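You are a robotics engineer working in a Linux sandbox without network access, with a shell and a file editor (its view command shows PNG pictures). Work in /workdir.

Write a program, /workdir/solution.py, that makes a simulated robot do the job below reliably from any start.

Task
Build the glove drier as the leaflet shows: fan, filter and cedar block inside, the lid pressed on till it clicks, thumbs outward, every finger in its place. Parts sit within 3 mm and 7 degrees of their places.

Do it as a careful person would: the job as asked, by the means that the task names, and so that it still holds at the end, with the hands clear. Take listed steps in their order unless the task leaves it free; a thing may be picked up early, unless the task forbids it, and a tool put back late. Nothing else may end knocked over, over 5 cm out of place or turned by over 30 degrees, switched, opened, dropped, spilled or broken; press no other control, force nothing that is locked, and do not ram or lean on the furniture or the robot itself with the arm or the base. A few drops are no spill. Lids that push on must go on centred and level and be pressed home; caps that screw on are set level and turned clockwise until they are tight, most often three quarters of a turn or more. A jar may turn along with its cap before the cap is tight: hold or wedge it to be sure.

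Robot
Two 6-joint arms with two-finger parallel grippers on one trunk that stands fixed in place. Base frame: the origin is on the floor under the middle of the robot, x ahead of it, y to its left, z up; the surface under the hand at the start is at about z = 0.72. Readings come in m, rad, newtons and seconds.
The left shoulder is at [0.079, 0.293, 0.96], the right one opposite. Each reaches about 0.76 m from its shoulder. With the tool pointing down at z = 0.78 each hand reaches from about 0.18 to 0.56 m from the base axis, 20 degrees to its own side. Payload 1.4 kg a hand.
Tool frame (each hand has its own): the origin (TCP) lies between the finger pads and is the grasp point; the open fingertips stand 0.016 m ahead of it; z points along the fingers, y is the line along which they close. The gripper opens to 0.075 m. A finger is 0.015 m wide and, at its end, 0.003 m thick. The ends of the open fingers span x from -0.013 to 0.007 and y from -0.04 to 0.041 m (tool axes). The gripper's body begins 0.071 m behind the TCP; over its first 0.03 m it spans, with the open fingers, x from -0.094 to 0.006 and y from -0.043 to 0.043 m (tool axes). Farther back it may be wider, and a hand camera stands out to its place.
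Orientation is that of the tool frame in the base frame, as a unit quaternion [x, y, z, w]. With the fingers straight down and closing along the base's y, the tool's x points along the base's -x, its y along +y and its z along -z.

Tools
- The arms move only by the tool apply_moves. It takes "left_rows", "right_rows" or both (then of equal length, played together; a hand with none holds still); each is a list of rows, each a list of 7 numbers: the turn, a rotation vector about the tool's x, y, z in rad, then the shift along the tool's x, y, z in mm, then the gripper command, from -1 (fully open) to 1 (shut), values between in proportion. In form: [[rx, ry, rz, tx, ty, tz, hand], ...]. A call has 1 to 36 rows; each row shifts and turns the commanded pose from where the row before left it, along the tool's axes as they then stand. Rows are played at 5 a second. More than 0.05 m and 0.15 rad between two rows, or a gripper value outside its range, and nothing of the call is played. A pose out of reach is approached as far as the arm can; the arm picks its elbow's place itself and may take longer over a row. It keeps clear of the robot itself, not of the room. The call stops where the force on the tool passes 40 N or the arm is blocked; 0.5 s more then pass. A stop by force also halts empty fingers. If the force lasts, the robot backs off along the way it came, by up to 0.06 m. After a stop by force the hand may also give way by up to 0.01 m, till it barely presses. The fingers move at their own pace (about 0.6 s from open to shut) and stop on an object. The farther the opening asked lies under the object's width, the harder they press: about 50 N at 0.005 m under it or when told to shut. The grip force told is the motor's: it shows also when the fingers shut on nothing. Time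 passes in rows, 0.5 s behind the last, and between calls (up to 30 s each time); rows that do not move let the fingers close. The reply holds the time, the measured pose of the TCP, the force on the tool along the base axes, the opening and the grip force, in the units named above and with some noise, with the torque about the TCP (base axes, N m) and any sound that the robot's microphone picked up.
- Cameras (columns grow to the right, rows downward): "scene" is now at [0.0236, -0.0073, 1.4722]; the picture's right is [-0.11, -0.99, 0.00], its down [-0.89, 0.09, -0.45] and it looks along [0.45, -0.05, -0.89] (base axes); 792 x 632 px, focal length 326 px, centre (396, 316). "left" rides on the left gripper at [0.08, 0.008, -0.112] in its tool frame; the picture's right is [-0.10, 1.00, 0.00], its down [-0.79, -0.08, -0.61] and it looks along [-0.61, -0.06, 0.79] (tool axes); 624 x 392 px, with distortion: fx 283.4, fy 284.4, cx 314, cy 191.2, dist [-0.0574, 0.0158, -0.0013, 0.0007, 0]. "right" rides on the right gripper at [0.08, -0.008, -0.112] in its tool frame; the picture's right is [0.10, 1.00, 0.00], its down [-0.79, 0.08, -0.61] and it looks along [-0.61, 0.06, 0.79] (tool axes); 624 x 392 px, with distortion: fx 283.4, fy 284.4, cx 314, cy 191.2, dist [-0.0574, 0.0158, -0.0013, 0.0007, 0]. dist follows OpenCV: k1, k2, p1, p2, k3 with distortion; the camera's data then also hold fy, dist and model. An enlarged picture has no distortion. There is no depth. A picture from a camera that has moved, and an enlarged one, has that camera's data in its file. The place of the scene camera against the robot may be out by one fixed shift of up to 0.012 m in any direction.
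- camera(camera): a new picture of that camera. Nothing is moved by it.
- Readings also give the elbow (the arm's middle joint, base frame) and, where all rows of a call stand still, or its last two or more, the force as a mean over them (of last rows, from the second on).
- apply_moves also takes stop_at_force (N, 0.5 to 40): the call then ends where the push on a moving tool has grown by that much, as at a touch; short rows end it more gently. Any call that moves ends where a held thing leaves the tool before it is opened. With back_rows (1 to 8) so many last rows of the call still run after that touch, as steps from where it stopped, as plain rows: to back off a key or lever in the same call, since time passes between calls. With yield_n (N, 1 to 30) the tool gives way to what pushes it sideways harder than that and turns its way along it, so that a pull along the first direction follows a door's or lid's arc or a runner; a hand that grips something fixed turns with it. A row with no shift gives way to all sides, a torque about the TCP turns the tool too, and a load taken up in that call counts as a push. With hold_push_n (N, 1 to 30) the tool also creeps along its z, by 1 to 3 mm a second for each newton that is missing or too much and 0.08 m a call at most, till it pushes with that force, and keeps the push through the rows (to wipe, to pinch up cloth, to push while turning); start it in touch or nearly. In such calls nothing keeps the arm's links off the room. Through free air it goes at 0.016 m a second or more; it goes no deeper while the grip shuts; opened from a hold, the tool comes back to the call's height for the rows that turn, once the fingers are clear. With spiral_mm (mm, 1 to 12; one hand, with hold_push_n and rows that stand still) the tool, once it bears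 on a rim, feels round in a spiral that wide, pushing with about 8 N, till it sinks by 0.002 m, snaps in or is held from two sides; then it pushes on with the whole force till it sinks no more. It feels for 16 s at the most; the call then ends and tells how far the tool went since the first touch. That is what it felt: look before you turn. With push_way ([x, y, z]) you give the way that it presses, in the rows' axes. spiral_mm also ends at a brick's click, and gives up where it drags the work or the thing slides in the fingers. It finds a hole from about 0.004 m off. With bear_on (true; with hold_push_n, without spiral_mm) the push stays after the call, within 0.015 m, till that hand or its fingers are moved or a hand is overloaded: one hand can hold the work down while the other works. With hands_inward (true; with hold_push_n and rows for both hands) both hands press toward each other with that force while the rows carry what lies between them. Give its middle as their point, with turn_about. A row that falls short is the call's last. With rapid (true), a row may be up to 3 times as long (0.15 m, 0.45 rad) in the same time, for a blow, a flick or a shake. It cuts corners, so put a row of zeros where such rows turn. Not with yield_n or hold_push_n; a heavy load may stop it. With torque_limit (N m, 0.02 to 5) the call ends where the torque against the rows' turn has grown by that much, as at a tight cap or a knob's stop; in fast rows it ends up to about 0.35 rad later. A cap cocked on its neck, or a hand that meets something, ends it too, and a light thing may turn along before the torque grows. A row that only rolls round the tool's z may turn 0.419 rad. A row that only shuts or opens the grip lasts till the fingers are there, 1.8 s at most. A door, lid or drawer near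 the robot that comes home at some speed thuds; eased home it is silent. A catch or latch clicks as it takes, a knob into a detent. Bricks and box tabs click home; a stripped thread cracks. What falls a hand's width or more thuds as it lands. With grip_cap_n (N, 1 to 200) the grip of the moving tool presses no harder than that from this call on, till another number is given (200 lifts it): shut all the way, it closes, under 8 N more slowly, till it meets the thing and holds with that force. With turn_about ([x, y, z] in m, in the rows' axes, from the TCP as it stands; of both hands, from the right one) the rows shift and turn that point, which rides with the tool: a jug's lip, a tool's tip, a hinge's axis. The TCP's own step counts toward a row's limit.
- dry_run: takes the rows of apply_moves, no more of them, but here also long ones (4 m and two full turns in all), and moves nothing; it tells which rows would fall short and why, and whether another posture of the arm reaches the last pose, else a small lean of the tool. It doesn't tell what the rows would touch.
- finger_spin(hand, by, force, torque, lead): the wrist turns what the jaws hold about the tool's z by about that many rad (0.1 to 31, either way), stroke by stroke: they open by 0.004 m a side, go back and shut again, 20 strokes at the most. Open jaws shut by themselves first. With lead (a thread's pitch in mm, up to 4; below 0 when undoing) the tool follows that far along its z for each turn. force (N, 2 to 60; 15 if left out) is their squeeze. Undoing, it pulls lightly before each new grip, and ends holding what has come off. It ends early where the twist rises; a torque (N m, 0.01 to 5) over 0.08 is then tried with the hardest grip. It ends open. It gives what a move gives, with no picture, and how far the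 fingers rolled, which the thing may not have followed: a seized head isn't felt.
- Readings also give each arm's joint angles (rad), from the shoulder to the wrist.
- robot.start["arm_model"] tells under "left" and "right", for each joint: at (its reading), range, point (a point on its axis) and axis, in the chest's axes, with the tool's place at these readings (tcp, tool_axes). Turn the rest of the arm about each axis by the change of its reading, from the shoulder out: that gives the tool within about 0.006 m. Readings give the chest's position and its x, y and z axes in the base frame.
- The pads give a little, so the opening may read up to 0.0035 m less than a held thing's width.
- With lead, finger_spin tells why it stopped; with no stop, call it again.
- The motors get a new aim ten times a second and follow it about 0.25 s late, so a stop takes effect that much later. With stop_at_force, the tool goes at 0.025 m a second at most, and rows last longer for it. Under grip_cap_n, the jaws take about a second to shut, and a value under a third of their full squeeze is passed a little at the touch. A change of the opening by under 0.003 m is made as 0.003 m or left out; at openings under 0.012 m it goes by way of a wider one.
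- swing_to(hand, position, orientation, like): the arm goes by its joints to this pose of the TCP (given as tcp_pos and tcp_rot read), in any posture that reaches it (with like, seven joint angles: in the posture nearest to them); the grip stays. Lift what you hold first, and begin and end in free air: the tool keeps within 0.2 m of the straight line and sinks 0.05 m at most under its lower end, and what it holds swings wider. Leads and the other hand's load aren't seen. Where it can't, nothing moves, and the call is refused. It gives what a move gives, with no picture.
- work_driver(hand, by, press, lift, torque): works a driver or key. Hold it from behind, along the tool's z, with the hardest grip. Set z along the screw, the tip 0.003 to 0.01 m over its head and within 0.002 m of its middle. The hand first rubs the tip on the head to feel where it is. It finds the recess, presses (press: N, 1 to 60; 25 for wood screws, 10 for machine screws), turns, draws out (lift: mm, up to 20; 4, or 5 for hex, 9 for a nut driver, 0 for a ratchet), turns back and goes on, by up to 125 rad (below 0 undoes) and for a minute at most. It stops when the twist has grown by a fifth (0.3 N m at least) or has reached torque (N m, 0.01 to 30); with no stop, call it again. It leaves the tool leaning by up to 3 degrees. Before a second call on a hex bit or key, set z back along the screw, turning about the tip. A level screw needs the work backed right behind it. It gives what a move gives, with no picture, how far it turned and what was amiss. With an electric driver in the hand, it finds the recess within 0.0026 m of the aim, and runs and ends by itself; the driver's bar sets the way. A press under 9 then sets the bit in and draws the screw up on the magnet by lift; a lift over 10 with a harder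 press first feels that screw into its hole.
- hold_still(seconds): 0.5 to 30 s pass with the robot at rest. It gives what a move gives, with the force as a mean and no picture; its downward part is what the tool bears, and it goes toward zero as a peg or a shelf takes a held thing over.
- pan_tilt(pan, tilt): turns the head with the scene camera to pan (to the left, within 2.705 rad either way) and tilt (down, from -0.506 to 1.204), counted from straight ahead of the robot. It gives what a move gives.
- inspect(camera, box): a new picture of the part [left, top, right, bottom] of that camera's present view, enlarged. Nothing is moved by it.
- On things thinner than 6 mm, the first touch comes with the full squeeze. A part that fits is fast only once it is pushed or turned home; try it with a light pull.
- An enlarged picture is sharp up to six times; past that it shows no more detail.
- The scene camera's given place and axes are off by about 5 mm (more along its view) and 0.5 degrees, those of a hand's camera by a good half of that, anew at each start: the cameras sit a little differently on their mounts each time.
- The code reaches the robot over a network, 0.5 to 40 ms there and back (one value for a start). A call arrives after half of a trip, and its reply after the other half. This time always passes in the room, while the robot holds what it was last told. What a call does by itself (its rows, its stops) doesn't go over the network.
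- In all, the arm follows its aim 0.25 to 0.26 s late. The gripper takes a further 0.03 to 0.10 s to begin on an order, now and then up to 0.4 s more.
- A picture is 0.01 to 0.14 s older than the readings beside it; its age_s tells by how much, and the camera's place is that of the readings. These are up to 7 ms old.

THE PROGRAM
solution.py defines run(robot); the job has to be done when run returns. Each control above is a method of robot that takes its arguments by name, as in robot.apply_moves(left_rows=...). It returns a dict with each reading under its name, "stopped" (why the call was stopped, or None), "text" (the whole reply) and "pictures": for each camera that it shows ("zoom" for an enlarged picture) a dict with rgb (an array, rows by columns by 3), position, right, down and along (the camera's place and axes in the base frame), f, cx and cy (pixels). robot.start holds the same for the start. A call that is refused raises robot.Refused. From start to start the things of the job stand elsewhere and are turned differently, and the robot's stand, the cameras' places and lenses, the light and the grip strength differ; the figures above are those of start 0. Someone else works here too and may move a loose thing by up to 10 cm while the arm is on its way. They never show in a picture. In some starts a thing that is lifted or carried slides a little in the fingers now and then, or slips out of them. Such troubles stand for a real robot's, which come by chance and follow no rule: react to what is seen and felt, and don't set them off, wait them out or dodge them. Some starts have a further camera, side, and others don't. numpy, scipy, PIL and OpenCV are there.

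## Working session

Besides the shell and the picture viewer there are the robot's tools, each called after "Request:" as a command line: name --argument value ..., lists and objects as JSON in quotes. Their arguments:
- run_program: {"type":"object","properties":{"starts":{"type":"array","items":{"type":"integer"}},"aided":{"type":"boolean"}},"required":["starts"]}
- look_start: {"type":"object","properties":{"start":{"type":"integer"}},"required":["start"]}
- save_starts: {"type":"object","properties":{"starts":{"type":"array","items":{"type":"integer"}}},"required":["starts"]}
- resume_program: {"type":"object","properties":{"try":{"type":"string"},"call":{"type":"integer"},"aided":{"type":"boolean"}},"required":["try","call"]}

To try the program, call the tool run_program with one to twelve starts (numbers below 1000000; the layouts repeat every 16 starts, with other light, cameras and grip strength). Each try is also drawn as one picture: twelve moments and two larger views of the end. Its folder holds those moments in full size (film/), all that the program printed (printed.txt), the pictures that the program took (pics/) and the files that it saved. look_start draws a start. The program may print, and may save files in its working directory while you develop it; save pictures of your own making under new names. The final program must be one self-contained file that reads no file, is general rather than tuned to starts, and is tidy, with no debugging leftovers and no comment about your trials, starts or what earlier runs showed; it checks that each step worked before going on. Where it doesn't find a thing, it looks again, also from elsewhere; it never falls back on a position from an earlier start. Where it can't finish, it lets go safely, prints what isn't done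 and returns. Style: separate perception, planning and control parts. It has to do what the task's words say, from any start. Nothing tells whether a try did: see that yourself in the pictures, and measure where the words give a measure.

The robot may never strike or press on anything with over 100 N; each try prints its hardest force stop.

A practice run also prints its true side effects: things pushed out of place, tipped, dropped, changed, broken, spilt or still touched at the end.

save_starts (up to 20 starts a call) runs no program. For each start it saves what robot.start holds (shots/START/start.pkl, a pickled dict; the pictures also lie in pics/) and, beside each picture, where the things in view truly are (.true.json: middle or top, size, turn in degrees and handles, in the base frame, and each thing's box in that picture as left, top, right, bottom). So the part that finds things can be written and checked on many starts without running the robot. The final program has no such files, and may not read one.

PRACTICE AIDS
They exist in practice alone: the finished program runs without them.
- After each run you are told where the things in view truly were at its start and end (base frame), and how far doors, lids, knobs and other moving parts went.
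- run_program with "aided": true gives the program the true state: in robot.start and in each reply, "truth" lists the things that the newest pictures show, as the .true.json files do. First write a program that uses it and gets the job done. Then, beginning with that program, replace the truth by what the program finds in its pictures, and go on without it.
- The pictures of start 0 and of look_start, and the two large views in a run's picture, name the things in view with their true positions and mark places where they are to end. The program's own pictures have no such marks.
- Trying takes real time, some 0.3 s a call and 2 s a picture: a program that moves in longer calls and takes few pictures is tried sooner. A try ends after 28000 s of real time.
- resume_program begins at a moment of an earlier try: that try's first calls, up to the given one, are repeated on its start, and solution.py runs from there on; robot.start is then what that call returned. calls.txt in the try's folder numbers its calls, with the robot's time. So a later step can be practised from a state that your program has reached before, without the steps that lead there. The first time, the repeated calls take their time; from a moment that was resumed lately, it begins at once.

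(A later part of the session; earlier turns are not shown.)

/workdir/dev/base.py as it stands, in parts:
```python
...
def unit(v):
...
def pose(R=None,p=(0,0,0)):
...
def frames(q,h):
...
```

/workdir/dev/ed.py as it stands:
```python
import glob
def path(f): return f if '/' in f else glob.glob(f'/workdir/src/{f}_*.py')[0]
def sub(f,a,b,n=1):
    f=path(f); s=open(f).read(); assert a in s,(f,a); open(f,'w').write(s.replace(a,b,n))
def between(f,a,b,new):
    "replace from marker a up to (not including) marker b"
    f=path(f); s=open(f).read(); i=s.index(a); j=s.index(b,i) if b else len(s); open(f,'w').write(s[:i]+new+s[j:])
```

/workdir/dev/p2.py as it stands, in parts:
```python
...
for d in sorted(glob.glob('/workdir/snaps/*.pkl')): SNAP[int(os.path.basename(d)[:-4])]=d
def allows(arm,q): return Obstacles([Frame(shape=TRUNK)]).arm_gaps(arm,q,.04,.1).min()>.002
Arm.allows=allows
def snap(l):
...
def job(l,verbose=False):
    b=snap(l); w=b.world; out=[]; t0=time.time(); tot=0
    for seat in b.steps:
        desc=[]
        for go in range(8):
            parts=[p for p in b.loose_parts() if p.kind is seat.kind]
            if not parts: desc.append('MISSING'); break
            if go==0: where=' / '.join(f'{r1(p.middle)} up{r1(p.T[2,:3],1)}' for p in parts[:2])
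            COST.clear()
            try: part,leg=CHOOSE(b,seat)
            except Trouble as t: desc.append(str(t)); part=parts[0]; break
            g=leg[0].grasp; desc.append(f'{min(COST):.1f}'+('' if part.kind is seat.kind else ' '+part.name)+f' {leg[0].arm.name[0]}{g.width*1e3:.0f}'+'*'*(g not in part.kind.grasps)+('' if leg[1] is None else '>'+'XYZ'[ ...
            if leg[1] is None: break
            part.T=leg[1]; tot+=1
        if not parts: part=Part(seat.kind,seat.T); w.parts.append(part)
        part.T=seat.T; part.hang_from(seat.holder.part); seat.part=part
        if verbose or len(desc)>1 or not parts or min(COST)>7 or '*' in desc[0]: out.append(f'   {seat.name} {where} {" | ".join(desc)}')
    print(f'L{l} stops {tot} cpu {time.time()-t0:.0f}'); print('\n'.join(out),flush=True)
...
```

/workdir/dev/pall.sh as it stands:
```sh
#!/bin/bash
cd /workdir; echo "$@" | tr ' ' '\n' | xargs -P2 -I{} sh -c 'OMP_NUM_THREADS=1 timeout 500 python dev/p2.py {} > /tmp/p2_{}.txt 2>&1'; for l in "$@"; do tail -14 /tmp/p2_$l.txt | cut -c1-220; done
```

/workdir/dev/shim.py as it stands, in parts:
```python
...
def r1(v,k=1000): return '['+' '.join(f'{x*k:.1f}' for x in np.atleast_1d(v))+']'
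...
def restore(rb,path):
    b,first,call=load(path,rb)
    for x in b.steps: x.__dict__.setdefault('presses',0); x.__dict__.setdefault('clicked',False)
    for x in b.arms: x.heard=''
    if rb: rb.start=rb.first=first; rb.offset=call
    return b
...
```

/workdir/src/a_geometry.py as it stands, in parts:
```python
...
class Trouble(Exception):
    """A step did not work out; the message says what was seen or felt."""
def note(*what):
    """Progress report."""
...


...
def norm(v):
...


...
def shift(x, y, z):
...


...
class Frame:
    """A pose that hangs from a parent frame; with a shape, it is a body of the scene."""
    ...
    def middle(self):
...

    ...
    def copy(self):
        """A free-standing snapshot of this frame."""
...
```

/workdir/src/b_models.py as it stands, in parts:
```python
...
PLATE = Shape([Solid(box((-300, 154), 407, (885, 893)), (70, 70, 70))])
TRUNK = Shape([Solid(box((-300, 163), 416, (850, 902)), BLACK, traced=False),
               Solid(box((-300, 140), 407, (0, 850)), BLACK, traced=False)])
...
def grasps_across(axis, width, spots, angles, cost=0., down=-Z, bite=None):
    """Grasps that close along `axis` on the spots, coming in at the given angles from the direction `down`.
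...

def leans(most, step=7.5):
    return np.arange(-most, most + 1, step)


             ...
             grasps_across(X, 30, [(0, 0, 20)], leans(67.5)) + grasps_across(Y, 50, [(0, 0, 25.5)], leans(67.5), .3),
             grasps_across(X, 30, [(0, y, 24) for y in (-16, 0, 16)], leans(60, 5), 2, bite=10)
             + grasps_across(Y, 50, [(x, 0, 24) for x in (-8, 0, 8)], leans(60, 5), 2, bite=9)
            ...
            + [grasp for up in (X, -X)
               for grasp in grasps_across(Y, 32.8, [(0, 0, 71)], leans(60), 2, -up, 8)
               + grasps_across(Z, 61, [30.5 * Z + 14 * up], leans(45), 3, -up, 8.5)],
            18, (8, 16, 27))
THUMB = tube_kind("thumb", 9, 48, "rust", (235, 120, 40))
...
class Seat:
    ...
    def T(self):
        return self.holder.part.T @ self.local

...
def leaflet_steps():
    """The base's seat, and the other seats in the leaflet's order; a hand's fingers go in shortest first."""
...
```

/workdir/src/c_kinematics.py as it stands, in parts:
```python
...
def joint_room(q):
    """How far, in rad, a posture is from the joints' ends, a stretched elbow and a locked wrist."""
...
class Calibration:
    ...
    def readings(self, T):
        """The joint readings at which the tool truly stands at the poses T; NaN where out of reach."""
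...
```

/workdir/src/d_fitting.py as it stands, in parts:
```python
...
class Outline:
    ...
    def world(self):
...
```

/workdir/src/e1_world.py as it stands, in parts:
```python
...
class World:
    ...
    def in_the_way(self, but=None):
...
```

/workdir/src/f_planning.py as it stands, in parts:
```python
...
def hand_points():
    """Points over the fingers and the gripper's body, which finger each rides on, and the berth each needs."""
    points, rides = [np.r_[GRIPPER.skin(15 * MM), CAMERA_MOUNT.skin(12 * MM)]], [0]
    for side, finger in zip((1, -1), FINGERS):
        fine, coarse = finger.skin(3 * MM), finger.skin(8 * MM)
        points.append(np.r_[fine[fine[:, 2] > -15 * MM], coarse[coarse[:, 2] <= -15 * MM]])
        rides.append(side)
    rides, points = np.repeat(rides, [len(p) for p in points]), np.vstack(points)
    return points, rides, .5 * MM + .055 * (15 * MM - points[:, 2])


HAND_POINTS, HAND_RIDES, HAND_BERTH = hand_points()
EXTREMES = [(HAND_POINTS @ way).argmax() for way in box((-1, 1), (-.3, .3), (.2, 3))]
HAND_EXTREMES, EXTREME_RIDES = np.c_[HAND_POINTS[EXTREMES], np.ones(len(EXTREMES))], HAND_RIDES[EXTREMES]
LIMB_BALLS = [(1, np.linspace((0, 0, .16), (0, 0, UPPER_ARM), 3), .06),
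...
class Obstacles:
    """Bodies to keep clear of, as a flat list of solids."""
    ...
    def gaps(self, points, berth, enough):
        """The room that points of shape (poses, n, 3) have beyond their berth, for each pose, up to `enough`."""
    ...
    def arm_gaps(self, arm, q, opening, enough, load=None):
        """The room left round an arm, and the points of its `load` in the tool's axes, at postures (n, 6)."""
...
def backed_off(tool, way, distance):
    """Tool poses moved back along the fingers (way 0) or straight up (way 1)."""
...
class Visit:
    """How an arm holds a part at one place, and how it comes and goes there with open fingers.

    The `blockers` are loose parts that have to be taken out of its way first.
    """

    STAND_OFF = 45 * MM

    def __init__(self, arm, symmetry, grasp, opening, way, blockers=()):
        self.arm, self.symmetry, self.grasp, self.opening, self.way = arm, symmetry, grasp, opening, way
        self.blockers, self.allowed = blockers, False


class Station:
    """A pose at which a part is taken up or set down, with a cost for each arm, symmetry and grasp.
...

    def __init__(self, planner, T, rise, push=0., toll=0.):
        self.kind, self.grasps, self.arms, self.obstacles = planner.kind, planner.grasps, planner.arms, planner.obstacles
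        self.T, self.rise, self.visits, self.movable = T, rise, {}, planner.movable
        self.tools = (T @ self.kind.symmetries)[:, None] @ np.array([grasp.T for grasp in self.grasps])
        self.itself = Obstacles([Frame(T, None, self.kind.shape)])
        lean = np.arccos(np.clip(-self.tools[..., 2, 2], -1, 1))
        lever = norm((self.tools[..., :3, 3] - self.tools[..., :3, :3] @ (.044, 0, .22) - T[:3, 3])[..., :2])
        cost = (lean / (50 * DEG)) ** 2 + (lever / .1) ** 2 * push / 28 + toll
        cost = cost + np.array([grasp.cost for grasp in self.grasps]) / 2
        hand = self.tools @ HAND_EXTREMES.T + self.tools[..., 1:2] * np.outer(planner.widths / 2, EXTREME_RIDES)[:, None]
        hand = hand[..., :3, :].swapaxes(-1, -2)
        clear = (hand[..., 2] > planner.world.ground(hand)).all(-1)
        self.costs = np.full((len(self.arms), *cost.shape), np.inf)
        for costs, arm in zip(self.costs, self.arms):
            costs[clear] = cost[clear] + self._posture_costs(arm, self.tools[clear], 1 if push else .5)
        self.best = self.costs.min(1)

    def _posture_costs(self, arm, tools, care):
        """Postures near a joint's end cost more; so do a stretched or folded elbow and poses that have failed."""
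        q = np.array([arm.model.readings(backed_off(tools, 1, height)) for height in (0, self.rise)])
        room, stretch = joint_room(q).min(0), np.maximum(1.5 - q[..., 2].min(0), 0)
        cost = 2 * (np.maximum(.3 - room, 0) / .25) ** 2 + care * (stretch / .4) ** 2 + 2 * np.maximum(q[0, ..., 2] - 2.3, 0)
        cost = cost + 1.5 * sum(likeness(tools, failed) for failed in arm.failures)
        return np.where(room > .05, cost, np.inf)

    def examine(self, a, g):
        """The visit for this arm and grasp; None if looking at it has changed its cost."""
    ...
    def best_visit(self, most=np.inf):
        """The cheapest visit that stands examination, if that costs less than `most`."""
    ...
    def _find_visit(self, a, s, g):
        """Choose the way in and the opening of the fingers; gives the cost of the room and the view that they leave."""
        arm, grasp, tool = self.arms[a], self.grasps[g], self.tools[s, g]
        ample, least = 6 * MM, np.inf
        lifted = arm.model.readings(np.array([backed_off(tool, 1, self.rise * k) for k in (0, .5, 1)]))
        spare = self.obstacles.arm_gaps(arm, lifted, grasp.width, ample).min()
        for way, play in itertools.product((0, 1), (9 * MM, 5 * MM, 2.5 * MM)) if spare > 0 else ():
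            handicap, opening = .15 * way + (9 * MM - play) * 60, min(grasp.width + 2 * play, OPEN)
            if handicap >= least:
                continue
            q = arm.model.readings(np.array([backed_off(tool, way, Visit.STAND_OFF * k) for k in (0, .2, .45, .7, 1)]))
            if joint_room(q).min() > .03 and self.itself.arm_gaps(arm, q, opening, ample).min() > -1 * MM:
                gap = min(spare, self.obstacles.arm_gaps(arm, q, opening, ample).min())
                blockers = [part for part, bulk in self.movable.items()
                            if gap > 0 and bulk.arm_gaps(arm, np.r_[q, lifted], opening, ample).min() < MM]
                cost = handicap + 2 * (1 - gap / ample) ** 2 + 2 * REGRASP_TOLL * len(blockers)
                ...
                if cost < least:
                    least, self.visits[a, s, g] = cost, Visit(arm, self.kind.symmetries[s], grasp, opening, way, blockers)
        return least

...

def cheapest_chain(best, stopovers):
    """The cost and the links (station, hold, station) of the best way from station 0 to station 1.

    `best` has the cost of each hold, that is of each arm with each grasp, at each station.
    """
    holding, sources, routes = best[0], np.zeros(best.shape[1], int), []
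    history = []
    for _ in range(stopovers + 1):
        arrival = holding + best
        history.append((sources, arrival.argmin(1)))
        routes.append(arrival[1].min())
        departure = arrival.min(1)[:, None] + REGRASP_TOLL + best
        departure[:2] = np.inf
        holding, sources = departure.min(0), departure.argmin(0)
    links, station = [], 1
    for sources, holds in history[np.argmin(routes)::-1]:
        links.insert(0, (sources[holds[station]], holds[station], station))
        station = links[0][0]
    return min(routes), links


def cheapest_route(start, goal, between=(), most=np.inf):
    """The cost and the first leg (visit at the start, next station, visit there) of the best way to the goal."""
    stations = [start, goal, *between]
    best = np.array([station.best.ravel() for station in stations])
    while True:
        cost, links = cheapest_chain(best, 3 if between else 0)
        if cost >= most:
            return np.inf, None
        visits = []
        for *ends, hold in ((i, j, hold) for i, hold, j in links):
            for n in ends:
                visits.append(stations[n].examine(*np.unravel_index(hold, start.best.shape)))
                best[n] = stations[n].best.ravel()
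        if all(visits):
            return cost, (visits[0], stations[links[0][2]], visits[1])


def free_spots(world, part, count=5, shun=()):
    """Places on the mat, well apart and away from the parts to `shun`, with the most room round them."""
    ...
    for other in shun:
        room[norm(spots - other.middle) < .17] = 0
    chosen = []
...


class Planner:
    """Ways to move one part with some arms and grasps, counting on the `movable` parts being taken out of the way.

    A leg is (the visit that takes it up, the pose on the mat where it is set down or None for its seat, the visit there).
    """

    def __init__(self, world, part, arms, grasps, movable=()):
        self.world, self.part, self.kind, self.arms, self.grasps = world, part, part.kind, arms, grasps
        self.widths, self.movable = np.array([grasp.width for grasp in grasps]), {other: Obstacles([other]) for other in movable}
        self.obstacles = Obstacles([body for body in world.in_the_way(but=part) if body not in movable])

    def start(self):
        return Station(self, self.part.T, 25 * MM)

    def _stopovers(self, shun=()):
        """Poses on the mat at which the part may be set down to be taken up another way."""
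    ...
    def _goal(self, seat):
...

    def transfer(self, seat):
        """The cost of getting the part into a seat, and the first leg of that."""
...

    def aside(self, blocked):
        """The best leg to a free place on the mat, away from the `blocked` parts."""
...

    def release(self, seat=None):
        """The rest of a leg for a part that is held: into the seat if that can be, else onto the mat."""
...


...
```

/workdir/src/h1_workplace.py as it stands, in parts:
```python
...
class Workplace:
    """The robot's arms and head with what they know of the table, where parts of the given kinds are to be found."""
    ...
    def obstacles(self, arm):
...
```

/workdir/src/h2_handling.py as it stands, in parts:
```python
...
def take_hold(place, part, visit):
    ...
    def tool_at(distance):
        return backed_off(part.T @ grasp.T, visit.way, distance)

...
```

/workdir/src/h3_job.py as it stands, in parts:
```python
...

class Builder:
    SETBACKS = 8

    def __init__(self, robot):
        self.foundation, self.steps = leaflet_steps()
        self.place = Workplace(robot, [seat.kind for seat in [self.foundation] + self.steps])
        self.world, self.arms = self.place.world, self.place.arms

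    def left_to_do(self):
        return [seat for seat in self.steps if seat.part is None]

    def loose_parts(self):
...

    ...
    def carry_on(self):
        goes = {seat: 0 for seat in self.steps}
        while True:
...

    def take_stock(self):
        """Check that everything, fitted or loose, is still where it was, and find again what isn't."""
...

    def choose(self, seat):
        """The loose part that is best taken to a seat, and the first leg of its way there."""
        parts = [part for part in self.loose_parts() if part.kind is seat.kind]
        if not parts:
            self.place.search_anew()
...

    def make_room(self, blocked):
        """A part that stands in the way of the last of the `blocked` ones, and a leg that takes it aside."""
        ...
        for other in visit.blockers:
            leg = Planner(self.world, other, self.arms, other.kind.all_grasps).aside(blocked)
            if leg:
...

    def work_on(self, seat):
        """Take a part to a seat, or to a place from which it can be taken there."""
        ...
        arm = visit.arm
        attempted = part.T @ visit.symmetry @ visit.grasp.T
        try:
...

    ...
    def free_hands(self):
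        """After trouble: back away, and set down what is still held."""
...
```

View /tmp/a.jpg

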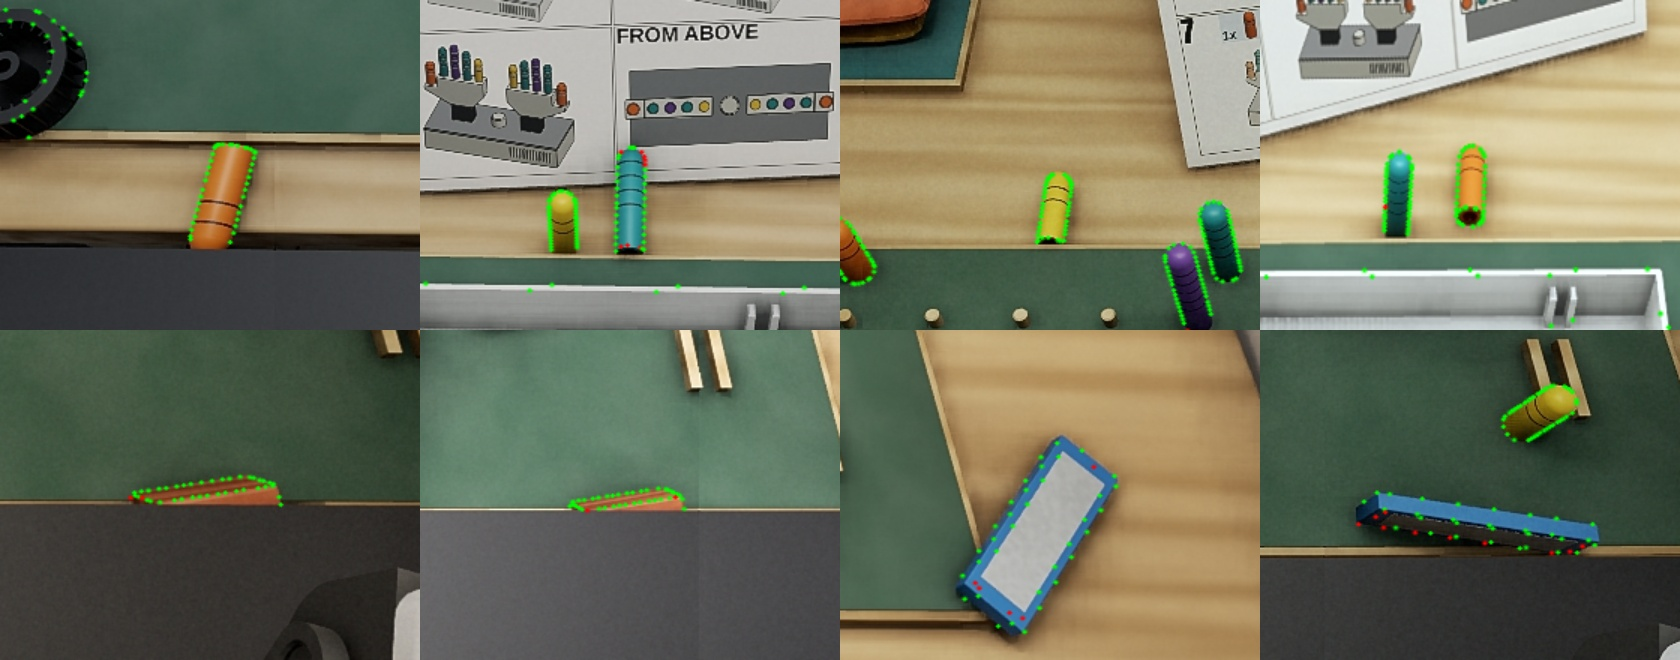

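```bash
cd /workdir; cat > /tmp/t.py <<'E'
import sys; sys.path.insert(0,'/workdir/dev')
from p2 import *
for l,p,wd in ((1,(.186,-.363,.747),.06),(5,(.186,-.262,.747),.06),(7,(.222,.294,.729),.03),(10,(.2,-.356,.754),.02)):
    b=snap(l); w=b.world; arm=b.arms[p[1]<0]
    R=Rotation.random(60000,random_state=0).as_matrix(); R=R[R[:,2,2]<-.2]
    T=np.tile(np.eye(4),(len(R),1,1)); T[:,:3,:3]=R; T[:,:3,3]=p-R[:,:,2]*.011
    q=arm.model.readings(T); ok=(joint_room(q)>.05)&(np.abs(R[:,2,1])<.45); T,q=T[ok],q[ok]
    g=Obstacles([w.trunk]).arm_gaps(arm,q,wd,.06); F=arm.model.frames(q)[-1]
    P=HAND_POINTS[HAND_POINTS[:,2]<-.02]; low=(P@F[:,2,:3].T).min(0)+F[:,2,3]-.729
    az=np.degrees(np.arctan2(-T[:,0,1],T[:,1,1])); el=np.degrees(np.arcsin(T[:,2,1]))
    print(l,len(q))
    for a in range(-120,120,20):
        m=np.flatnonzero((az>=a)&(az<a+20)&(low>.004))
        if len(m): k=m[g[m].argmax()]; print(f'  az {az[k]:.0f} el {el[k]:.0f} gap {g[k]*1e3:.0f} z',r1(T[k,:3,2],1),r1(q[k],1),end=';')
        if a%40: print()
E
python /tmp/t.py
```

```text
1 5425
  az -102 el -26 gap 9 z [-0.5 -0.6 -0.7] [0.0 0.6 2.4 0.7 2.2 1.9];  az -83 el -26 gap 9 z [-0.5 0.4 -0.8] [-0.7 0.7 2.2 0.9 1.6 0.9];
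  az -63 el -22 gap 15 z [-0.5 0.4 -0.8] [-0.6 0.8 2.1 0.9 1.6 0.6];  az -45 el -26 gap 19 z [-0.6 0.1 -0.8] [-0.4 0.8 2.1 0.9 1.8 0.6];
  az -29 el -23 gap 19 z [-0.7 0.0 -0.7] [-0.3 0.9 2.1 0.9 1.8 0.4];  az -18 el -26 gap 8 z [-0.7 -0.2 -0.7] [-0.2 0.8 2.1 0.9 1.9 0.4];
  az 2 el 2 gap 8 z [-0.7 -0.0 -0.8] [-0.2 0.8 2.1 0.9 1.7 -0.2];  az 34 el 20 gap 20 z [-0.7 -0.1 -0.7] [-0.1 0.8 2.2 0.9 1.8 -0.7];
  az 41 el 26 gap 19 z [-0.6 -0.1 -0.8] [-0.1 0.8 2.2 0.8 1.7 -0.8];  az 63 el 19 gap 15 z [-0.5 -0.4 -0.8] [0.2 0.7 2.4 0.7 1.9 -0.9];
  az 86 el 23 gap 8 z [-0.4 -0.3 -0.9] [0.2 0.5 2.6 0.5 1.8 -1.3];  az 101 el 25 gap -4 z [-0.4 -0.2 -0.9] [0.1 0.4 2.6 0.5 1.8 -1.6];
5 5381
  az -105 el -26 gap -4 z [-0.4 0.0 -0.9] [-0.0 0.4 2.5 0.7 1.6 1.7];  az -83 el -26 gap 9 z [-0.5 0.4 -0.8] [-0.3 0.6 2.4 0.7 1.4 1.1];
  az -63 el -22 gap 15 z [-0.5 0.4 -0.8] [-0.3 0.8 2.3 0.8 1.4 0.8];  az -45 el -26 gap 19 z [-0.6 0.1 -0.8] [-0.0 0.8 2.2 0.9 1.5 0.8];
  az -29 el -23 gap 19 z [-0.7 0.0 -0.7] [0.0 0.8 2.1 1.0 1.5 0.6];  az -18 el -26 gap 8 z [-0.7 -0.2 -0.7] [0.2 0.8 2.1 1.0 1.6 0.6];
  az 2 el 2 gap 8 z [-0.7 -0.0 -0.8] [0.2 0.8 2.1 0.9 1.5 0.0];  az 34 el 20 gap 20 z [-0.7 -0.1 -0.7] [0.3 0.9 2.1 1.0 1.5 -0.5];
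  az 41 el 26 gap 19 z [-0.6 -0.1 -0.8] [0.3 0.8 2.1 0.9 1.4 -0.6];  az 63 el 19 gap 15 z [-0.5 -0.4 -0.8] [0.6 0.8 2.1 0.9 1.6 -0.6];
  az 86 el 23 gap 8 z [-0.4 -0.3 -0.9] [0.6 0.6 2.3 0.7 1.6 -1.0];  az 104 el 23 gap -0 z [-0.5 0.4 -0.8] [-0.0 0.5 2.5 0.8 1.1 -1.9];
7 5725
  az -100 el -26 gap 49 z [-0.5 -0.5 -0.7] [0.2 0.7 2.2 0.9 2.0 1.9];  az -85 el -26 gap 46 z [-0.4 -0.2 -0.9] [-0.1 0.6 2.3 0.7 1.8 1.4];
  az -67 el -26 gap 54 z [-0.5 0.2 -0.8] [-0.3 0.8 2.1 0.8 1.6 1.0];  az -56 el -20 gap 48 z [-0.5 0.2 -0.8] [-0.3 0.8 2.1 0.8 1.5 0.8];
  az -37 el -21 gap 32 z [-0.5 -0.0 -0.8] [-0.1 0.8 2.1 0.9 1.7 0.6];  az -18 el -18 gap 19 z [-0.5 -0.1 -0.8] [-0.0 0.8 2.1 0.8 1.7 0.4];
  az 5 el 4 gap 16 z [-0.5 0.0 -0.9] [-0.0 0.8 2.1 0.8 1.6 -0.1];  az 35 el 25 gap 35 z [-0.6 0.1 -0.8] [0.0 0.8 2.0 0.9 1.5 -0.7];
  az 41 el 24 gap 37 z [-0.5 0.0 -0.8] [0.1 0.8 2.1 0.9 1.5 -0.8];  az 63 el 22 gap 48 z [-0.5 -0.1 -0.9] [0.2 0.7 2.2 0.7 1.6 -1.0];
  az 90 el 26 gap 47 z [-0.4 0.1 -0.9] [0.1 0.6 2.3 0.7 1.4 -1.5];  az 105 el 23 gap 42 z [-0.5 0.3 -0.8] [-0.1 0.6 2.3 0.8 1.3 -1.9];
10 5536
  az -109 el -24 gap 32 z [-0.5 -0.5 -0.7] [-0.0 0.5 2.4 0.8 2.1 1.9];  az -83 el -26 gap 24 z [-0.5 0.4 -0.8] [-0.7 0.7 2.2 0.9 1.5 0.9];
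  az -68 el -25 gap 36 z [-0.5 0.4 -0.7] [-0.7 0.9 2.0 1.0 1.5 0.7];  az -43 el -20 gap 44 z [-0.7 0.2 -0.7] [-0.5 0.9 2.0 1.0 1.6 0.4];
  az -37 el -18 gap 38 z [-0.7 0.2 -0.7] [-0.4 0.9 2.0 1.0 1.6 0.4];  az -9 el -15 gap 29 z [-0.7 -0.1 -0.7] [-0.2 0.9 2.0 1.0 1.8 0.2];
  az 19 el 21 gap 36 z [-0.7 0.0 -0.7] [-0.2 0.9 2.0 1.0 1.6 -0.6];  az 39 el 25 gap 42 z [-0.7 -0.1 -0.7] [-0.0 0.8 2.1 0.9 1.7 -0.8];
  az 45 el 23 gap 46 z [-0.7 -0.3 -0.7] [0.1 0.8 2.1 0.9 1.8 -0.8];  az 69 el 25 gap 35 z [-0.5 -0.4 -0.7] [0.2 0.7 2.3 0.8 1.8 -1.0];
  az 90 el 26 gap 25 z [-0.4 0.1 -0.9] [-0.2 0.4 2.5 0.7 1.5 -1.7];  az 102 el 25 gap 19 z [-0.5 0.2 -0.9] [-0.2 0.4 2.5 0.8 1.5 -2.0];
```

```bash
cd /workdir; cat > /tmp/t.py <<'E'
import sys; sys.path.insert(0,'/workdir/dev')
from p2 import *
def dbg(l,x,y,seat):
    b=snap(l); w=b.world; part=min(w.parts,key=lambda p:norm(p.middle[:2]-(x/1e3,y/1e3)))
    pl=Planner(w,part,b.arms,part.kind.all_grasps); st=pl.start(); c0=st.costs.copy()
    print(part.name,'visit',st.best_visit(),st.best.min())
    for a,s,g in np.argwhere(np.isfinite(c0)):
        arm,grasp,tool=b.arms[a],pl.grasps[g],st.tools[s,g]
        lifted=arm.model.readings(np.array([backed_off(tool,1,st.rise*k) for k in (0,.5,1)])); sp=pl.obstacles.arm_gaps(arm,lifted,grasp.width,.006).min()
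        if sp>0:
            o=[]
            for way in (0,1):
                q=arm.model.readings(np.array([backed_off(tool,way,Visit.STAND_OFF*k) for k in (0,.2,.45,.7,1)])); op=grasp.width+.005
                o+=[round(joint_room(q).min(),2),r1(st.itself.arm_gaps(arm,q,op,.006).min()),r1(pl.obstacles.arm_gaps(arm,q,op,.006))]
            print('  ',a,g,r1(sp),*o)
    if st.best_visit():
        S=pl._stopovers(); print(len(S),'stops; reachable with same hold',[ 'XYZ'[np.abs(s.T[2,:3]).argmax()] for s in S if np.isfinite((s.best+st.best).min())])
        print(pl.aside([]))
dbg(3,271,-457,1); dbg(12,620,-424,0); dbg(12,616,-91,0)
E
python /tmp/t.py | cut -c1-200
```

```text
filter visit None inf
   1 120 [0.5] 0.29 [1.8] [2.1 0.8 -4.0 -8.8 -14.5] 0.36 [1.6] [2.1 4.6 4.6 -1.9 -8.1]
   1 126 [2.5] 0.79 [1.8] [2.3 4.9 2.9 1.0 -1.3] 0.79 [1.6] [2.3 6.0 6.0 6.0 6.0]
   1 192 [0.8] 0.62 [1.8] [0.8 0.6 -1.8 -4.3 -7.3] 0.64 [1.8] [0.8 0.8 0.8 0.8 0.8]
palm visit None inf
   1 161 [1.5] 0.98 [-8.2] [1.5 6.0 6.0 6.0 6.0] 0.98 [-8.2] [1.5 6.0 6.0 5.4 4.8]
thumb visit <dv.Visit object at 0x7f2872625450> 5.060565785550119
   1 77 [0.5] 0.35 [1.8] [0.5 5.7 6.0 6.0 6.0] 0.31 [1.8] [0.5 6.0 6.0 6.0 6.0]
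65 stops; reachable with same hold ['X', 'X', 'X', 'X', 'X', 'X', 'X', 'X', 'X', 'X', 'X', 'X', 'X', 'X', 'X', 'X', 'X', 'X', 'X', 'X', 'X', 'X', 'X', 'X', 'X', 'X', 'X', 'X', 'X', 'X', 'X', 'X', 'X',
(<dv.Visit object at 0x7f28702a4050>, array([[-0.    ,  1.    ,  0.    ,  0.4485],
       [-0.    , -0.    ,  1.    , -0.3246],
       [ 1.    ,  0.    ,  0.    ,  0.738 ],
       [ 0.    ,  0.    ,  0.    ,  1.    ]]), <dv.Visit object at 0x7f288cc86c10>)
```

```bash
cd /workdir; python - <<'E'
import sys; sys.path.insert(0,'dev')
from ed import *
sub('b','''def leans(most''','''def grasps_on_corners(axis, width, middle, corners, cost, bite):
    """Fingertip grasps from all round the corners of a box's section, which are given from its middle."""
    return [grasp for corner in corners
            for grasp in grasps_across(axis, width, [np.add(middle, corner)], leans(55, 5), cost, -unit(np.sign(corner)), bite)]


def leans(most''')
between('b','             grasps_across(X, 30, [(0, y, 24)','             8)','''             grasps_across(X, 30, [(0, 0, 24)], leans(60), 2, bite=10) + grasps_across(Y, 50, [(0, 0, 24)], leans(60), 2, bite=9)
             + grasps_on_corners(X, 30, 12 * Z, [(0, 25, 12), (0, 25, -12)], 3, 15)
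             + grasps_on_corners(Y, 50, 12 * Z, [(15, 0, 12), (15, 0, -12)], 3, 15)
             + grasps_on_corners(Z, 24, 12 * Z, [(15, 25, 0), (15, -25, 0)], 3, 15),
''')
sub('b','''leans(60), 2, -up, 8)
''','''leans(60), 2, -up, 8)
               + grasps_across(Y, 32.8, [(0, 0, 75)], leans(45, 5), 4, -up, 4.5)
''')
between('f','EXTREMES = [','HAND_EXTREMES, ','''EXTREMES = np.unique((HAND_POINTS @ np.r_[box(1, .3, (.2, 3)), box(1, 1, (-1, .3)), box(.2, 1, (.1, 1))].T).argmax(0))
''')
sub('f','''    The `blockers` are loose parts that have to be taken out of its way first.
''','''    The tool comes in turned from the grasp by `skew`, and the part is left to settle between the shutting
    fingers. The `blockers` are loose parts that have to be taken out of its way first.
''')
sub('f','''way, blockers=()):''','''way, skew=np.eye(4), blockers=()):''')
sub('f','''self.blockers, self.allowed = blockers, False''','''self.skew, self.blockers, self.allowed = skew, blockers, False''')
between('f','    def __init__(self, planner, T, rise','    def _posture_costs','''    SKEWS = [(0, 0), (10, 0), (-10, 0), (0, 14), (0, -14), (12, 15), (12, -15), (-12, 15), (-12, -15)]

    def __init__(self, planner, T, rise, push=0., toll=0., askew=False):
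        self.kind, self.grasps, self.arms, self.obstacles = planner.kind, planner.grasps, planner.arms, planner.obstacles
        self.T, self.rise, self.visits, self.movable = T, rise, {}, planner.movable
        self.itself = Obstacles([Frame(T, None, self.kind.shape)])
        angles = np.array(self.SKEWS if askew else self.SKEWS[:1]) * DEG
        self.skews = np.array([shift(0, 0, 8 * MM) @ pose(rot([x, 0, z])) @ shift(0, 0, -8 * MM) for x, z in angles])
        tools = (T @ self.kind.symmetries)[:, None, None] @ planner.holds @ self.skews[:, None]
        self.tools = tools.reshape(-1, len(self.grasps), 4, 4)
        lean = np.arccos(np.clip(-self.tools[..., 2, 2], -1, 1))
        lever = norm((self.tools[..., :3, 3] - self.tools[..., :3, :3] @ (.044, 0, .22) - T[:3, 3])[..., :2])
        cost = (lean / (50 * DEG)) ** 2 + (lever / .1) ** 2 * push / 28 + toll + [grasp.cost / 2 for grasp in self.grasps]
        cost += np.tile(norm(angles) / (3 * DEG), len(self.kind.symmetries))[:, None]
        clear = self._roughly_clear(planner)
        self.costs = np.full((len(self.arms), *cost.shape), np.inf)
        for costs, arm in zip(self.costs, self.arms):
            costs[clear] = cost[clear] + self._posture_costs(arm, self.tools[clear], 1 if push else .5)
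        self.best = self.costs.min(1)

    def _roughly_clear(self, planner):
        """At which of the tool's poses the outermost points of the hand meet nothing."""
        hand = self.tools @ HAND_EXTREMES.T + self.tools[..., 1:2] * np.outer(planner.widths / 2, EXTREME_RIDES)[:, None]
        hand = hand[..., :3, :].swapaxes(-1, -2)
        clear = hand[..., 2].min(-1) > planner.world.mat.T[2, 3] - MAT_THICKNESS
        if clear.any():
            clear[clear] = self.obstacles.gaps(hand[clear], HAND_BERTH[EXTREMES], MM) > 0
        return clear

''')
sub('f','''                    least, self.visits[a, s, g] = cost, Visit(arm, self.kind.symmetries[s], grasp, opening, way, blockers)
''','''                    least, (symmetry, skew) = cost, divmod(s, len(self.skews))
                    self.visits[a, s, g] = Visit(arm, self.kind.symmetries[symmetry], grasp, opening, way, self.skews[skew], blockers)
''')
sub('f','''        self.widths, self.movable = np.array([grasp.width for grasp in grasps]), {other: Obstacles([other]) for other in movable}
''','''        self.holds, self.widths = np.array([grasp.T for grasp in grasps]), np.array([grasp.width for grasp in grasps])
        self.movable = {other: Obstacles([other]) for other in movable}
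''')
sub('f','return Station(self, self.part.T, 25 * MM)','return Station(self, self.part.T, 25 * MM, askew=self.grasps is self.kind.all_grasps)')
sub('f','''.5 * MM + .055 * (15 * MM - points[:, 2])''','''.055 * (12 * MM - points[:, 2])''')
sub('h2','backed_off(part.T @ grasp.T, visit.way, distance)','backed_off(part.T @ grasp.T @ visit.skew, visit.way, distance)')
sub('h3','attempted = part.T @ visit.symmetry @ visit.grasp.T','attempted = part.T @ visit.symmetry @ visit.grasp.T @ visit.skew')
sub('dev/p2.py','.min()>.002','.min()>-.003')
sub('dev/p2.py',"'*'*(g not in part.kind.grasps)","'*'*(g not in part.kind.grasps)+'~'*int(leg[0].skew.trace()<3.999)")
E
time dev/pall.sh 1 3 5 7 10 12
```

```text
L1 stops 1 cpu 28
   cedar block [181.4 -363.1 738.6] up[0.4 -0.1 0.9] no hand can get at the cedar block
   left palm [374.7 -413.1 768.0] up[-0.0 0.0 1.0] / [245.9 330.0 768.0] up[0.0 -0.0 1.0] 4.1 l28>Z | 0.9 r28
L3 stops 5 cpu 66
   cedar block [280.5 -324.5 741.0] up[0.0 -0.0 1.0] 7.0 r30
   filter [270.8 -456.7 729.4] up[0.1 1.0 0.1] 26.7 r30*~>X | 8.9 r8>Z | 0.8 r8
   left palm [454.9 -430.5 768.0] up[-0.0 -0.0 1.0] / [406.9 517.6 734.0] up[1.0 0.0 -0.0] 4.5 r28>Z | 1.2 l28
   right palm [406.9 517.6 734.0] up[1.0 0.0 -0.0] 15.6 l61*>X | 7.6 l33*
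   left index finger [503.2 -328.7 761.0] up[0.0 0.0 1.0] / [481.0 -152.5 761.0] up[0.0 0.0 1.0] 5.9 r16>Z | 1.0 l16
L5 stops 0 cpu 21
   cedar block [181.7 -262.0 738.0] up[0.4 -0.1 0.9] no hand can get at the cedar block
L7 stops 2 cpu 63
   right thumb [208.6 294.7 729.0] up[1.0 -0.0 0.0] 21.2 l18*~>X | 4.1 r18*
   right ring finger [606.0 -7.7 737.9] up[1.0 -0.1 0.2] / [385.9 475.3 728.0] up[1.0 -0.0 0.0] 12.4 l16*>X | 5.6 r16*
   right index finger [606.0 -7.7 737.9] up[1.0 -0.1 0.2] no hand can get at the medium finger
L10 stops 3 cpu 48
   filter [198.8 -355.8 744.0] up[0.0 0.0 1.0] 7.5 r8~
   right wrist tube [193.0 279.6 758.0] up[0.0 0.0 1.0] 8.3 l18*>Z | 2.5 r30
   right palm [504.5 446.9 734.0] up[1.0 0.0 0.0] 16.8 l61*>X | 8.6 l33*
   right thumb [550.3 -372.4 728.9] up[1.0 -0.0 0.0] 3.9 r18*
   right little finger [554.1 237.5 726.7] up[1.0 -0.1 0.0] 13.1 l15*>X | 3.8 r15*
L12 stops 1 cpu 43
   right palm [619.8 -424.3 734.0] up[1.0 0.0 0.0] 20.1 r61*~>X | 7.3 r33*
   right thumb [616.4 -91.5 727.9] up[1.0 -0.0 0.0] no hand can get at the thumb
real	2m39.840s
user	4m32.927s
sys	0m0.698s
```

```bash
cd /workdir; cat > dev/p3.py <<'E'
# why can't a part be taken?  p3.py layout x y (mm)
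import sys; sys.path.insert(0,'/workdir/dev')
from p2 import *
from collections import Counter
def why(b,x,y,alone=True):
    w=b.world; part=min(w.parts,key=lambda p:norm(p.middle[:2]-(x/1e3,y/1e3)))
    if alone: w.parts=[p for p in w.parts if p is part or p.kind.large]
    old=Station._roughly_clear; Station._roughly_clear=lambda s,p:s.tools[...,2,2]<-.3
    pl=Planner(w,part,b.arms,part.kind.all_grasps); st=pl.start(); Station._roughly_clear=old
    print(part.name,r1(part.middle),'X',r1(part.T[:3,0],1),'Z',r1(part.T[:3,2],1),'finite',np.isfinite(st.costs).sum((1,2)),'of',st.costs[0].size)
    obs={f'{o.name}':Obstacles([o]) for i,o in enumerate(w.in_the_way(but=part))}; rows=[]
    for a,s,g in np.argwhere(np.isfinite(st.costs)):
        arm=b.arms[a]; q=arm.model.readings(np.array([backed_off(st.tools[s,g],1,h) for h in (0,.025)])); op=pl.grasps[g].width+.005
        if pl.obstacles.arm_gaps(arm,q,op,.0).min()<-.012: continue
        gaps={n:o.arm_gaps(arm,q,op,.02).min() for n,o in obs.items()}; gaps['self']=st.itself.arm_gaps(arm,q[:1],op+.008,.02).min()+.001; n=min(gaps,key=gaps.get)
        rows.append((gaps[n],n,st.costs[a,s,g],a,g,st.tools[s,g],q[0],s%9))
    print(Counter(r[1] if r[0]<0 else 'free' for r in rows))
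    for r in sorted(rows,key=lambda r:-r[0])[:8:2]+sorted([r for r in rows if r[7]==0],key=lambda r:-r[0])[:4:2]: print(f'  {r[0]*1e3:.1f}',r[1],f'{r[2]:.1f}',r[3],r[4],'skew',r[7],'z',r1(r[5][:3,2],1),'p',r1(r[5][:3,3]),r1(r[6],1))
if __name__=='__main__':
    a=sys.argv[1:]
    for k in range(0,len(a),3): why(snap(int(a[k])),float(a[k+1]),float(a[k+2]))
E
python dev/p3.py 1 181 -363 5 182 -262 12 620 -424
```

```text
cedar block [181.4 -363.1 738.6] X [0.9 0.1 0.4] Z [-0.4 0.0 0.9] finite [ 182 1504] of 7560
Counter({'mat': 129, "the robot's trunk": 24, 'table': 8, 'base': 4, 'free': 2, 'lid': 2})
  2.9 the robot's trunk 5.4 1 264 skew 2 z [-0.6 0.0 -0.8] p [193.6 -361.8 755.6] [-0.2 0.8 2.1 0.9 1.7 -0.2]
  -0.3 the robot's trunk 6.8 1 264 skew 3 z [-0.6 -0.1 -0.8] p [193.5 -360.4 755.6] [-0.2 0.8 2.2 0.8 1.8 0.1]
  -2.3 mat 6.2 1 413 skew 2 z [-0.8 -0.1 -0.5] p [202.1 -381.0 748.8] [-0.4 1.0 1.9 1.2 2.0 1.4]
  -2.5 mat 6.2 1 415 skew 2 z [-0.8 -0.1 -0.5] p [202.1 -380.2 748.8] [-0.3 1.0 1.9 1.2 2.0 1.4]
  -1.1 the robot's trunk 2.1 1 264 skew 0 z [-0.6 -0.1 -0.8] p [193.5 -360.4 755.6] [-0.1 0.8 2.2 0.8 1.8 -0.1]
  -7.5 mat 2.4 1 268 skew 0 z [-0.7 -0.1 -0.7] p [195.0 -360.2 754.9] [-0.1 1.0 2.0 1.0 1.8 -0.1]
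cedar block [181.7 -262.0 738.0] X [0.9 0.1 0.4] Z [-0.4 0.0 0.9] finite [ 789 1400] of 7560
Counter({'mat': 177, "the robot's trunk": 27, 'table': 11, 'base': 4, 'lid': 3})
  -0.2 mat 5.4 1 264 skew 2 z [-0.6 0.0 -0.8] p [193.6 -260.7 755.1] [0.1 0.8 2.1 0.9 1.5 0.0]
  -2.6 mat 6.2 1 413 skew 2 z [-0.8 -0.1 -0.5] p [202.2 -280.0 748.6] [-0.0 1.0 2.0 1.2 1.7 1.5]
  -2.6 mat 5.5 1 266 skew 2 z [-0.7 0.0 -0.7] p [194.4 -260.6 754.9] [0.1 0.9 2.1 1.0 1.5 0.0]
  -2.8 mat 8.6 1 266 skew 7 z [-0.6 0.1 -0.8] p [194.2 -260.9 755.0] [0.1 0.8 2.1 0.9 1.5 0.2]
  -3.0 mat 2.2 1 266 skew 0 z [-0.7 -0.1 -0.7] p [194.3 -259.2 754.9] [0.2 0.9 2.0 1.0 1.6 0.1]
  -7.8 mat 2.4 1 268 skew 0 z [-0.7 -0.1 -0.7] p [195.0 -259.1 754.5] [0.2 1.0 2.0 1.1 1.6 0.1]
palm [619.8 -424.3 734.0] X [-0.0 0.0 1.0] Z [1.0 -0.1 0.0] finite [  0 137] of 2952
Counter({'self': 54, 'free': 50, 'things at the back': 15, 'mat': 3, 'table': 2})
  5.9 self 6.8 1 206 skew 2 z [0.1 -0.6 -0.8] p [611.0 -404.2 755.6] [-0.1 1.2 0.9 0.8 2.2 1.5]
  5.8 mat 6.5 1 211 skew 1 z [0.2 -0.4 -0.9] p [610.9 -406.4 755.8] [0.0 1.3 0.8 0.9 2.0 -1.6]
  5.7 mat 6.6 1 208 skew 2 z [0.1 -0.5 -0.9] p [610.9 -405.3 756.0] [-0.1 1.2 0.9 0.8 2.1 1.4]
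  5.5 mat 6.2 1 215 skew 1 z [0.2 -0.1 -1.0] p [610.7 -408.9 755.4] [-0.1 1.2 0.9 0.9 1.7 -1.6]
  -1.9 self 2.9 1 201 skew 0 z [0.6 -0.0 -0.8] p [650.1 -412.4 745.5] [-0.2 1.1 1.2 0.1 1.5 -0.1]
  -2.7 things at the back 3.2 1 199 skew 0 z [0.6 -0.0 -0.8] p [650.7 -412.5 745.8] [-0.2 1.2 1.0 0.3 1.5 -0.1]
```

```bash
cd /workdir; python - <<'E'
import sys; sys.path.insert(0,'dev')
from ed import *
sub('b','box((-300, 163), 416, (850, 902))','box((-300, 157), 412, (865, 897))')
sub('b','leans(45), 3, -up, 8.5)','leans(45), 3, -up, 10.5)')
sub('b','return self.holder.part.T @ self.local','return (self.holder.part or self.holder).T @ self.local')
between('f','def cheapest_chain','def free_spots','''def cheapest_chain(best, stopovers):
    """The cost and the links (station, hold, station) of the best way from station 0 to station 1.

    `best` has the cost of each hold, that is of each arm with each grasp, at each station.
    """
    holding, sources, history, totals = best[0], np.zeros(best.shape[1], int), [], []
    for count in range(max(stopovers) + 1):
        arrival = holding + best
        history.append((sources, arrival.argmin(1)))
        totals.append(arrival[1].min() if count in stopovers else np.inf)
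        departure = arrival.min(1)[:, None] + REGRASP_TOLL + best
        departure[:2] = np.inf
        holding, sources = departure.min(0), departure.argmin(0)
    links, station = [], 1
    for sources, holds in history[np.argmin(totals)::-1]:
        links.insert(0, (sources[holds[station]], holds[station], station))
        station = links[0][0]
    return min(totals), links


def cheapest_route(stations, stopovers, most=np.inf):
    """The cost and the first leg (visit, next station, visit there) of the best way from station 0 to station 1."""
    best, shape = np.array([station.best.ravel() for station in stations]), stations[0].best.shape
    while True:
        cost, links = cheapest_chain(best, stopovers)
        if cost >= most:
            return np.inf, None
        visits = []
        for source, hold, target in links:
            for n in (source, target):
                visits.append(stations[n].examine(*np.unravel_index(hold, shape)))
                best[n] = stations[n].best.ravel()
        if all(visits):
            return cost, (visits[0], stations[links[0][2]], visits[1])


''')
between('f','    def transfer(self','    def release','''    def transfer(self, seat, shun=()):
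        """The cost of getting the part into a seat, and the first leg of that.

        With parts to `shun`, the first leg only takes it to a place on the mat away from these.
        """
        ends = [self.start(), self._goal(seat)]
        cost, leg = (np.inf, None) if shun else cheapest_route(ends, [0], REGRASP_TOLL + 3)
        if not leg and all(station.best_visit() for station in ends):
            cost, leg = cheapest_route(ends + self._stopovers(shun), range(bool(shun), 4))
        return cost, leg and (leg[0], None if leg[1] is ends[1] else leg[1].T, leg[2])

''')
sub('f','''counting on the `movable` parts being taken out of the way.
''','''counting on the `movable` parts being taken out of the way.

    `ghosts` are further bodies to keep clear of.''')
sub('f','''    `ghosts` are further bodies to keep clear of.
    A leg is (the visit that takes it up, the pose on the mat where it is set down or None for its seat, the visit there).''','''    A leg is (the visit that takes it up, the pose on the mat where it is set down or None for its seat, the visit there).
    `ghosts` are further bodies to keep clear of.''')
sub('f','grasps, movable=()):','grasps, movable=(), ghosts=()):')
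sub('f','if body not in movable])','if body not in movable] + list(ghosts))')
sub('f','''room[norm(spots - other.middle) < .17] = 0''','''room[norm(spots - other.middle) < .17] = 0''')
sub('f',"cost += np.tile(norm(angles) / (3 * DEG), len(self.kind.symmetries))[:, None]","cost += np.tile(norm(angles) / (4 * DEG), len(self.kind.symmetries))[:, None] * (1 + planner.widths / .1)")
between('h3','class Builder','    def left_to_do','''class Builder:
    MOST_SETBACKS, MOST_GOES = 8, 20

    def __init__(self, robot):
        self.foundation, self.steps = leaflet_steps()
        self.place = Workplace(robot, [seat.kind for seat in [self.foundation] + self.steps])
        self.world, self.arms = self.place.world, self.place.arms
        self.errands = 6

''')
between('h3','        goes = {seat','    def take_stock','''        goes, setbacks = [], []
        while True:
            self.take_stock()
            if not self.left_to_do():
                return
            seat = self.left_to_do()[0]
            if setbacks.count(seat) >= self.MOST_SETBACKS or goes.count(seat) >= self.MOST_GOES:
                raise Trouble(f"the {seat.name} couldn't be fitted")
            goes.append(seat)
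            try:
                self.work_on(seat)
            except Trouble as trouble:
                note(f"{seat.name}: {trouble}")
                setbacks.append(seat)
                self.free_hands()

''')
sub('h3','''        parts = [part for part in self.loose_parts() if part.kind is seat.kind]
''','''        errand = self.errands > 0 and self.fetch_early()
        self.errands = self.errands - 1 if errand else 0
        if errand:
            return errand
        parts = [part for part in self.loose_parts() if part.kind is seat.kind]
''')
sub('h3','''        """The loose part that is best taken to a seat, and the first leg of its way there."""''','''        """The loose part that is best moved next on the way to filling a seat, and the leg that moves it."""''')
sub('h3','''    def make_room(self''','''    def aside(self, part, shun):
        """A leg that takes a part to a handier place on the mat, away from the parts to `shun`."""
        seat = next(seat for seat in self.left_to_do() if seat.kind is part.kind)
        return Planner(self.world, part, self.arms, part.kind.all_grasps).transfer(seat, shun)[1]

    def fetch_early(self):
        """A part that will be hard to get at once the drier has grown before it, and a leg that fetches it now."""
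        ghosts = [Frame(seat.T, None, seat.kind.shape) for seat in self.left_to_do()]
        base, loose = self.foundation.part, self.loose_parts()
        for part in loose:
            if part.middle[0] > base.middle[0] and not any(seat.kind is part.kind for seat in self.steps[:4]):
                later = Planner(self.world, part, self.arms, part.kind.all_grasps, ghosts=ghosts).start()
                if not later.best_visit(4.5):
                    now = Planner(self.world, part, self.arms, part.kind.all_grasps).start()
                    leg = now.best_visit(later.best_visit() and later.best.min() - 2 or np.inf) and self.aside(part, [base])
                    if leg:
                        return part, leg
        return None

    def make_room(self''')
sub('h3','leg = Planner(self.world, other, self.arms, other.kind.all_grasps).aside(blocked)','leg = self.aside(other, blocked)')
sub('h3','''                later = Planner(self.world, part, self.arms, part.kind.all_grasps, ghosts=ghosts).start()
                if not later.best_visit(4.5):
                    now = Planner(self.world, part, self.arms, part.kind.all_grasps).start()
                    leg = now.best_visit(later.best_visit() and later.best.min() - 2 or np.inf) and self.aside(part, [base])
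                    if leg:
                        return part, leg
''','''                later = self.hardship(part, ghosts)
                leg = later > 4.5 and self.hardship(part) + 2 < later and self.aside(part, [base])
                if leg:
                    return part, leg
''')
sub('h3','''    def fetch_early(self''','''    def hardship(self, part, ghosts=()):
        """The cost of the easiest way to take a part up."""
        start = Planner(self.world, part, self.arms, part.kind.all_grasps, ghosts=ghosts).start()
        return start.best.min() if start.best_visit() else np.inf

    def fetch_early(self''')
sub('h3','''        base, loose = self.foundation.part, self.loose_parts()
        for part in loose:
''','''        base = self.foundation.part
        for part in self.loose_parts():
''')
sub('dev/shim.py',"    for x in b.arms: x.heard=''","    for x in b.arms: x.heard=''\n    b.__dict__.setdefault('errands',6)")
E
time dev/pall.sh 1 5 7 12
```

```text
L1 stops 9 cpu 43
   cedar block [181.4 -363.1 738.6] up[0.4 -0.1 0.9] 3.7 palm r28>Z | 3.7 palm r28>Z | 3.7 palm r28>Z | 3.7 palm r28>Z | 3.7 palm r28>Z | 3.7 palm r28>Z | 3.7 palm r28>Z | 3.7 palm r28>Z
   left palm [245.9 330.0 768.0] up[0.0 -0.0 1.0] 4.1 l28>Z | 0.9 r28
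   right palm [245.9 330.0 768.0] up[0.0 -0.0 1.0] MISSING
L5 stops 8 cpu 50
   cedar block [181.7 -262.0 738.0] up[0.4 -0.1 0.9] 4.6 wrist tube r30>Z | 4.6 wrist tube r30>Z | 4.6 wrist tube r30>Z | 4.6 wrist tube r30>Z | 4.6 wrist tube r30>Z | 4.6 wrist tube r30>Z | 4.6 wrist tube r30>Z | 4.6 wr
   right wrist tube [291.1 314.2 758.0] up[-0.0 0.0 1.0] MISSING
L7 stops 4 cpu 107
   cedar block [431.9 -198.1 741.0] up[-0.0 -0.0 1.0] 7.5 little finger l15>Z | 14.5 medium finger r16*>X | 5.0 r30
   right thumb [208.6 294.7 729.0] up[1.0 -0.0 0.0] 14.0 l18*>X | 3.9 r18*
   right ring finger [285.8 163.2 737.0] up[1.0 -0.0 0.0] / [385.9 475.3 728.0] up[1.0 -0.0 0.0] 7.4 l16*
   right index finger [385.9 475.3 728.0] up[1.0 -0.0 0.0] 10.7 l16*>X | 3.8 r16*
L12 stops 3 cpu 78
   cedar block [268.5 -348.8 741.0] up[0.0 -0.0 1.0] 6.7 little finger l15>Z | 15.6 thumb r18*>X | 4.2 r30
   right palm [619.8 -424.3 734.0] up[1.0 0.0 0.0] 21.3 r61*~>X | 7.3 r33*
   right thumb [287.9 139.1 738.0] up[1.0 -0.0 0.0] 8.3 l18*
real	2m31.761s
user	4m39.625s
sys	0m0.597s
```

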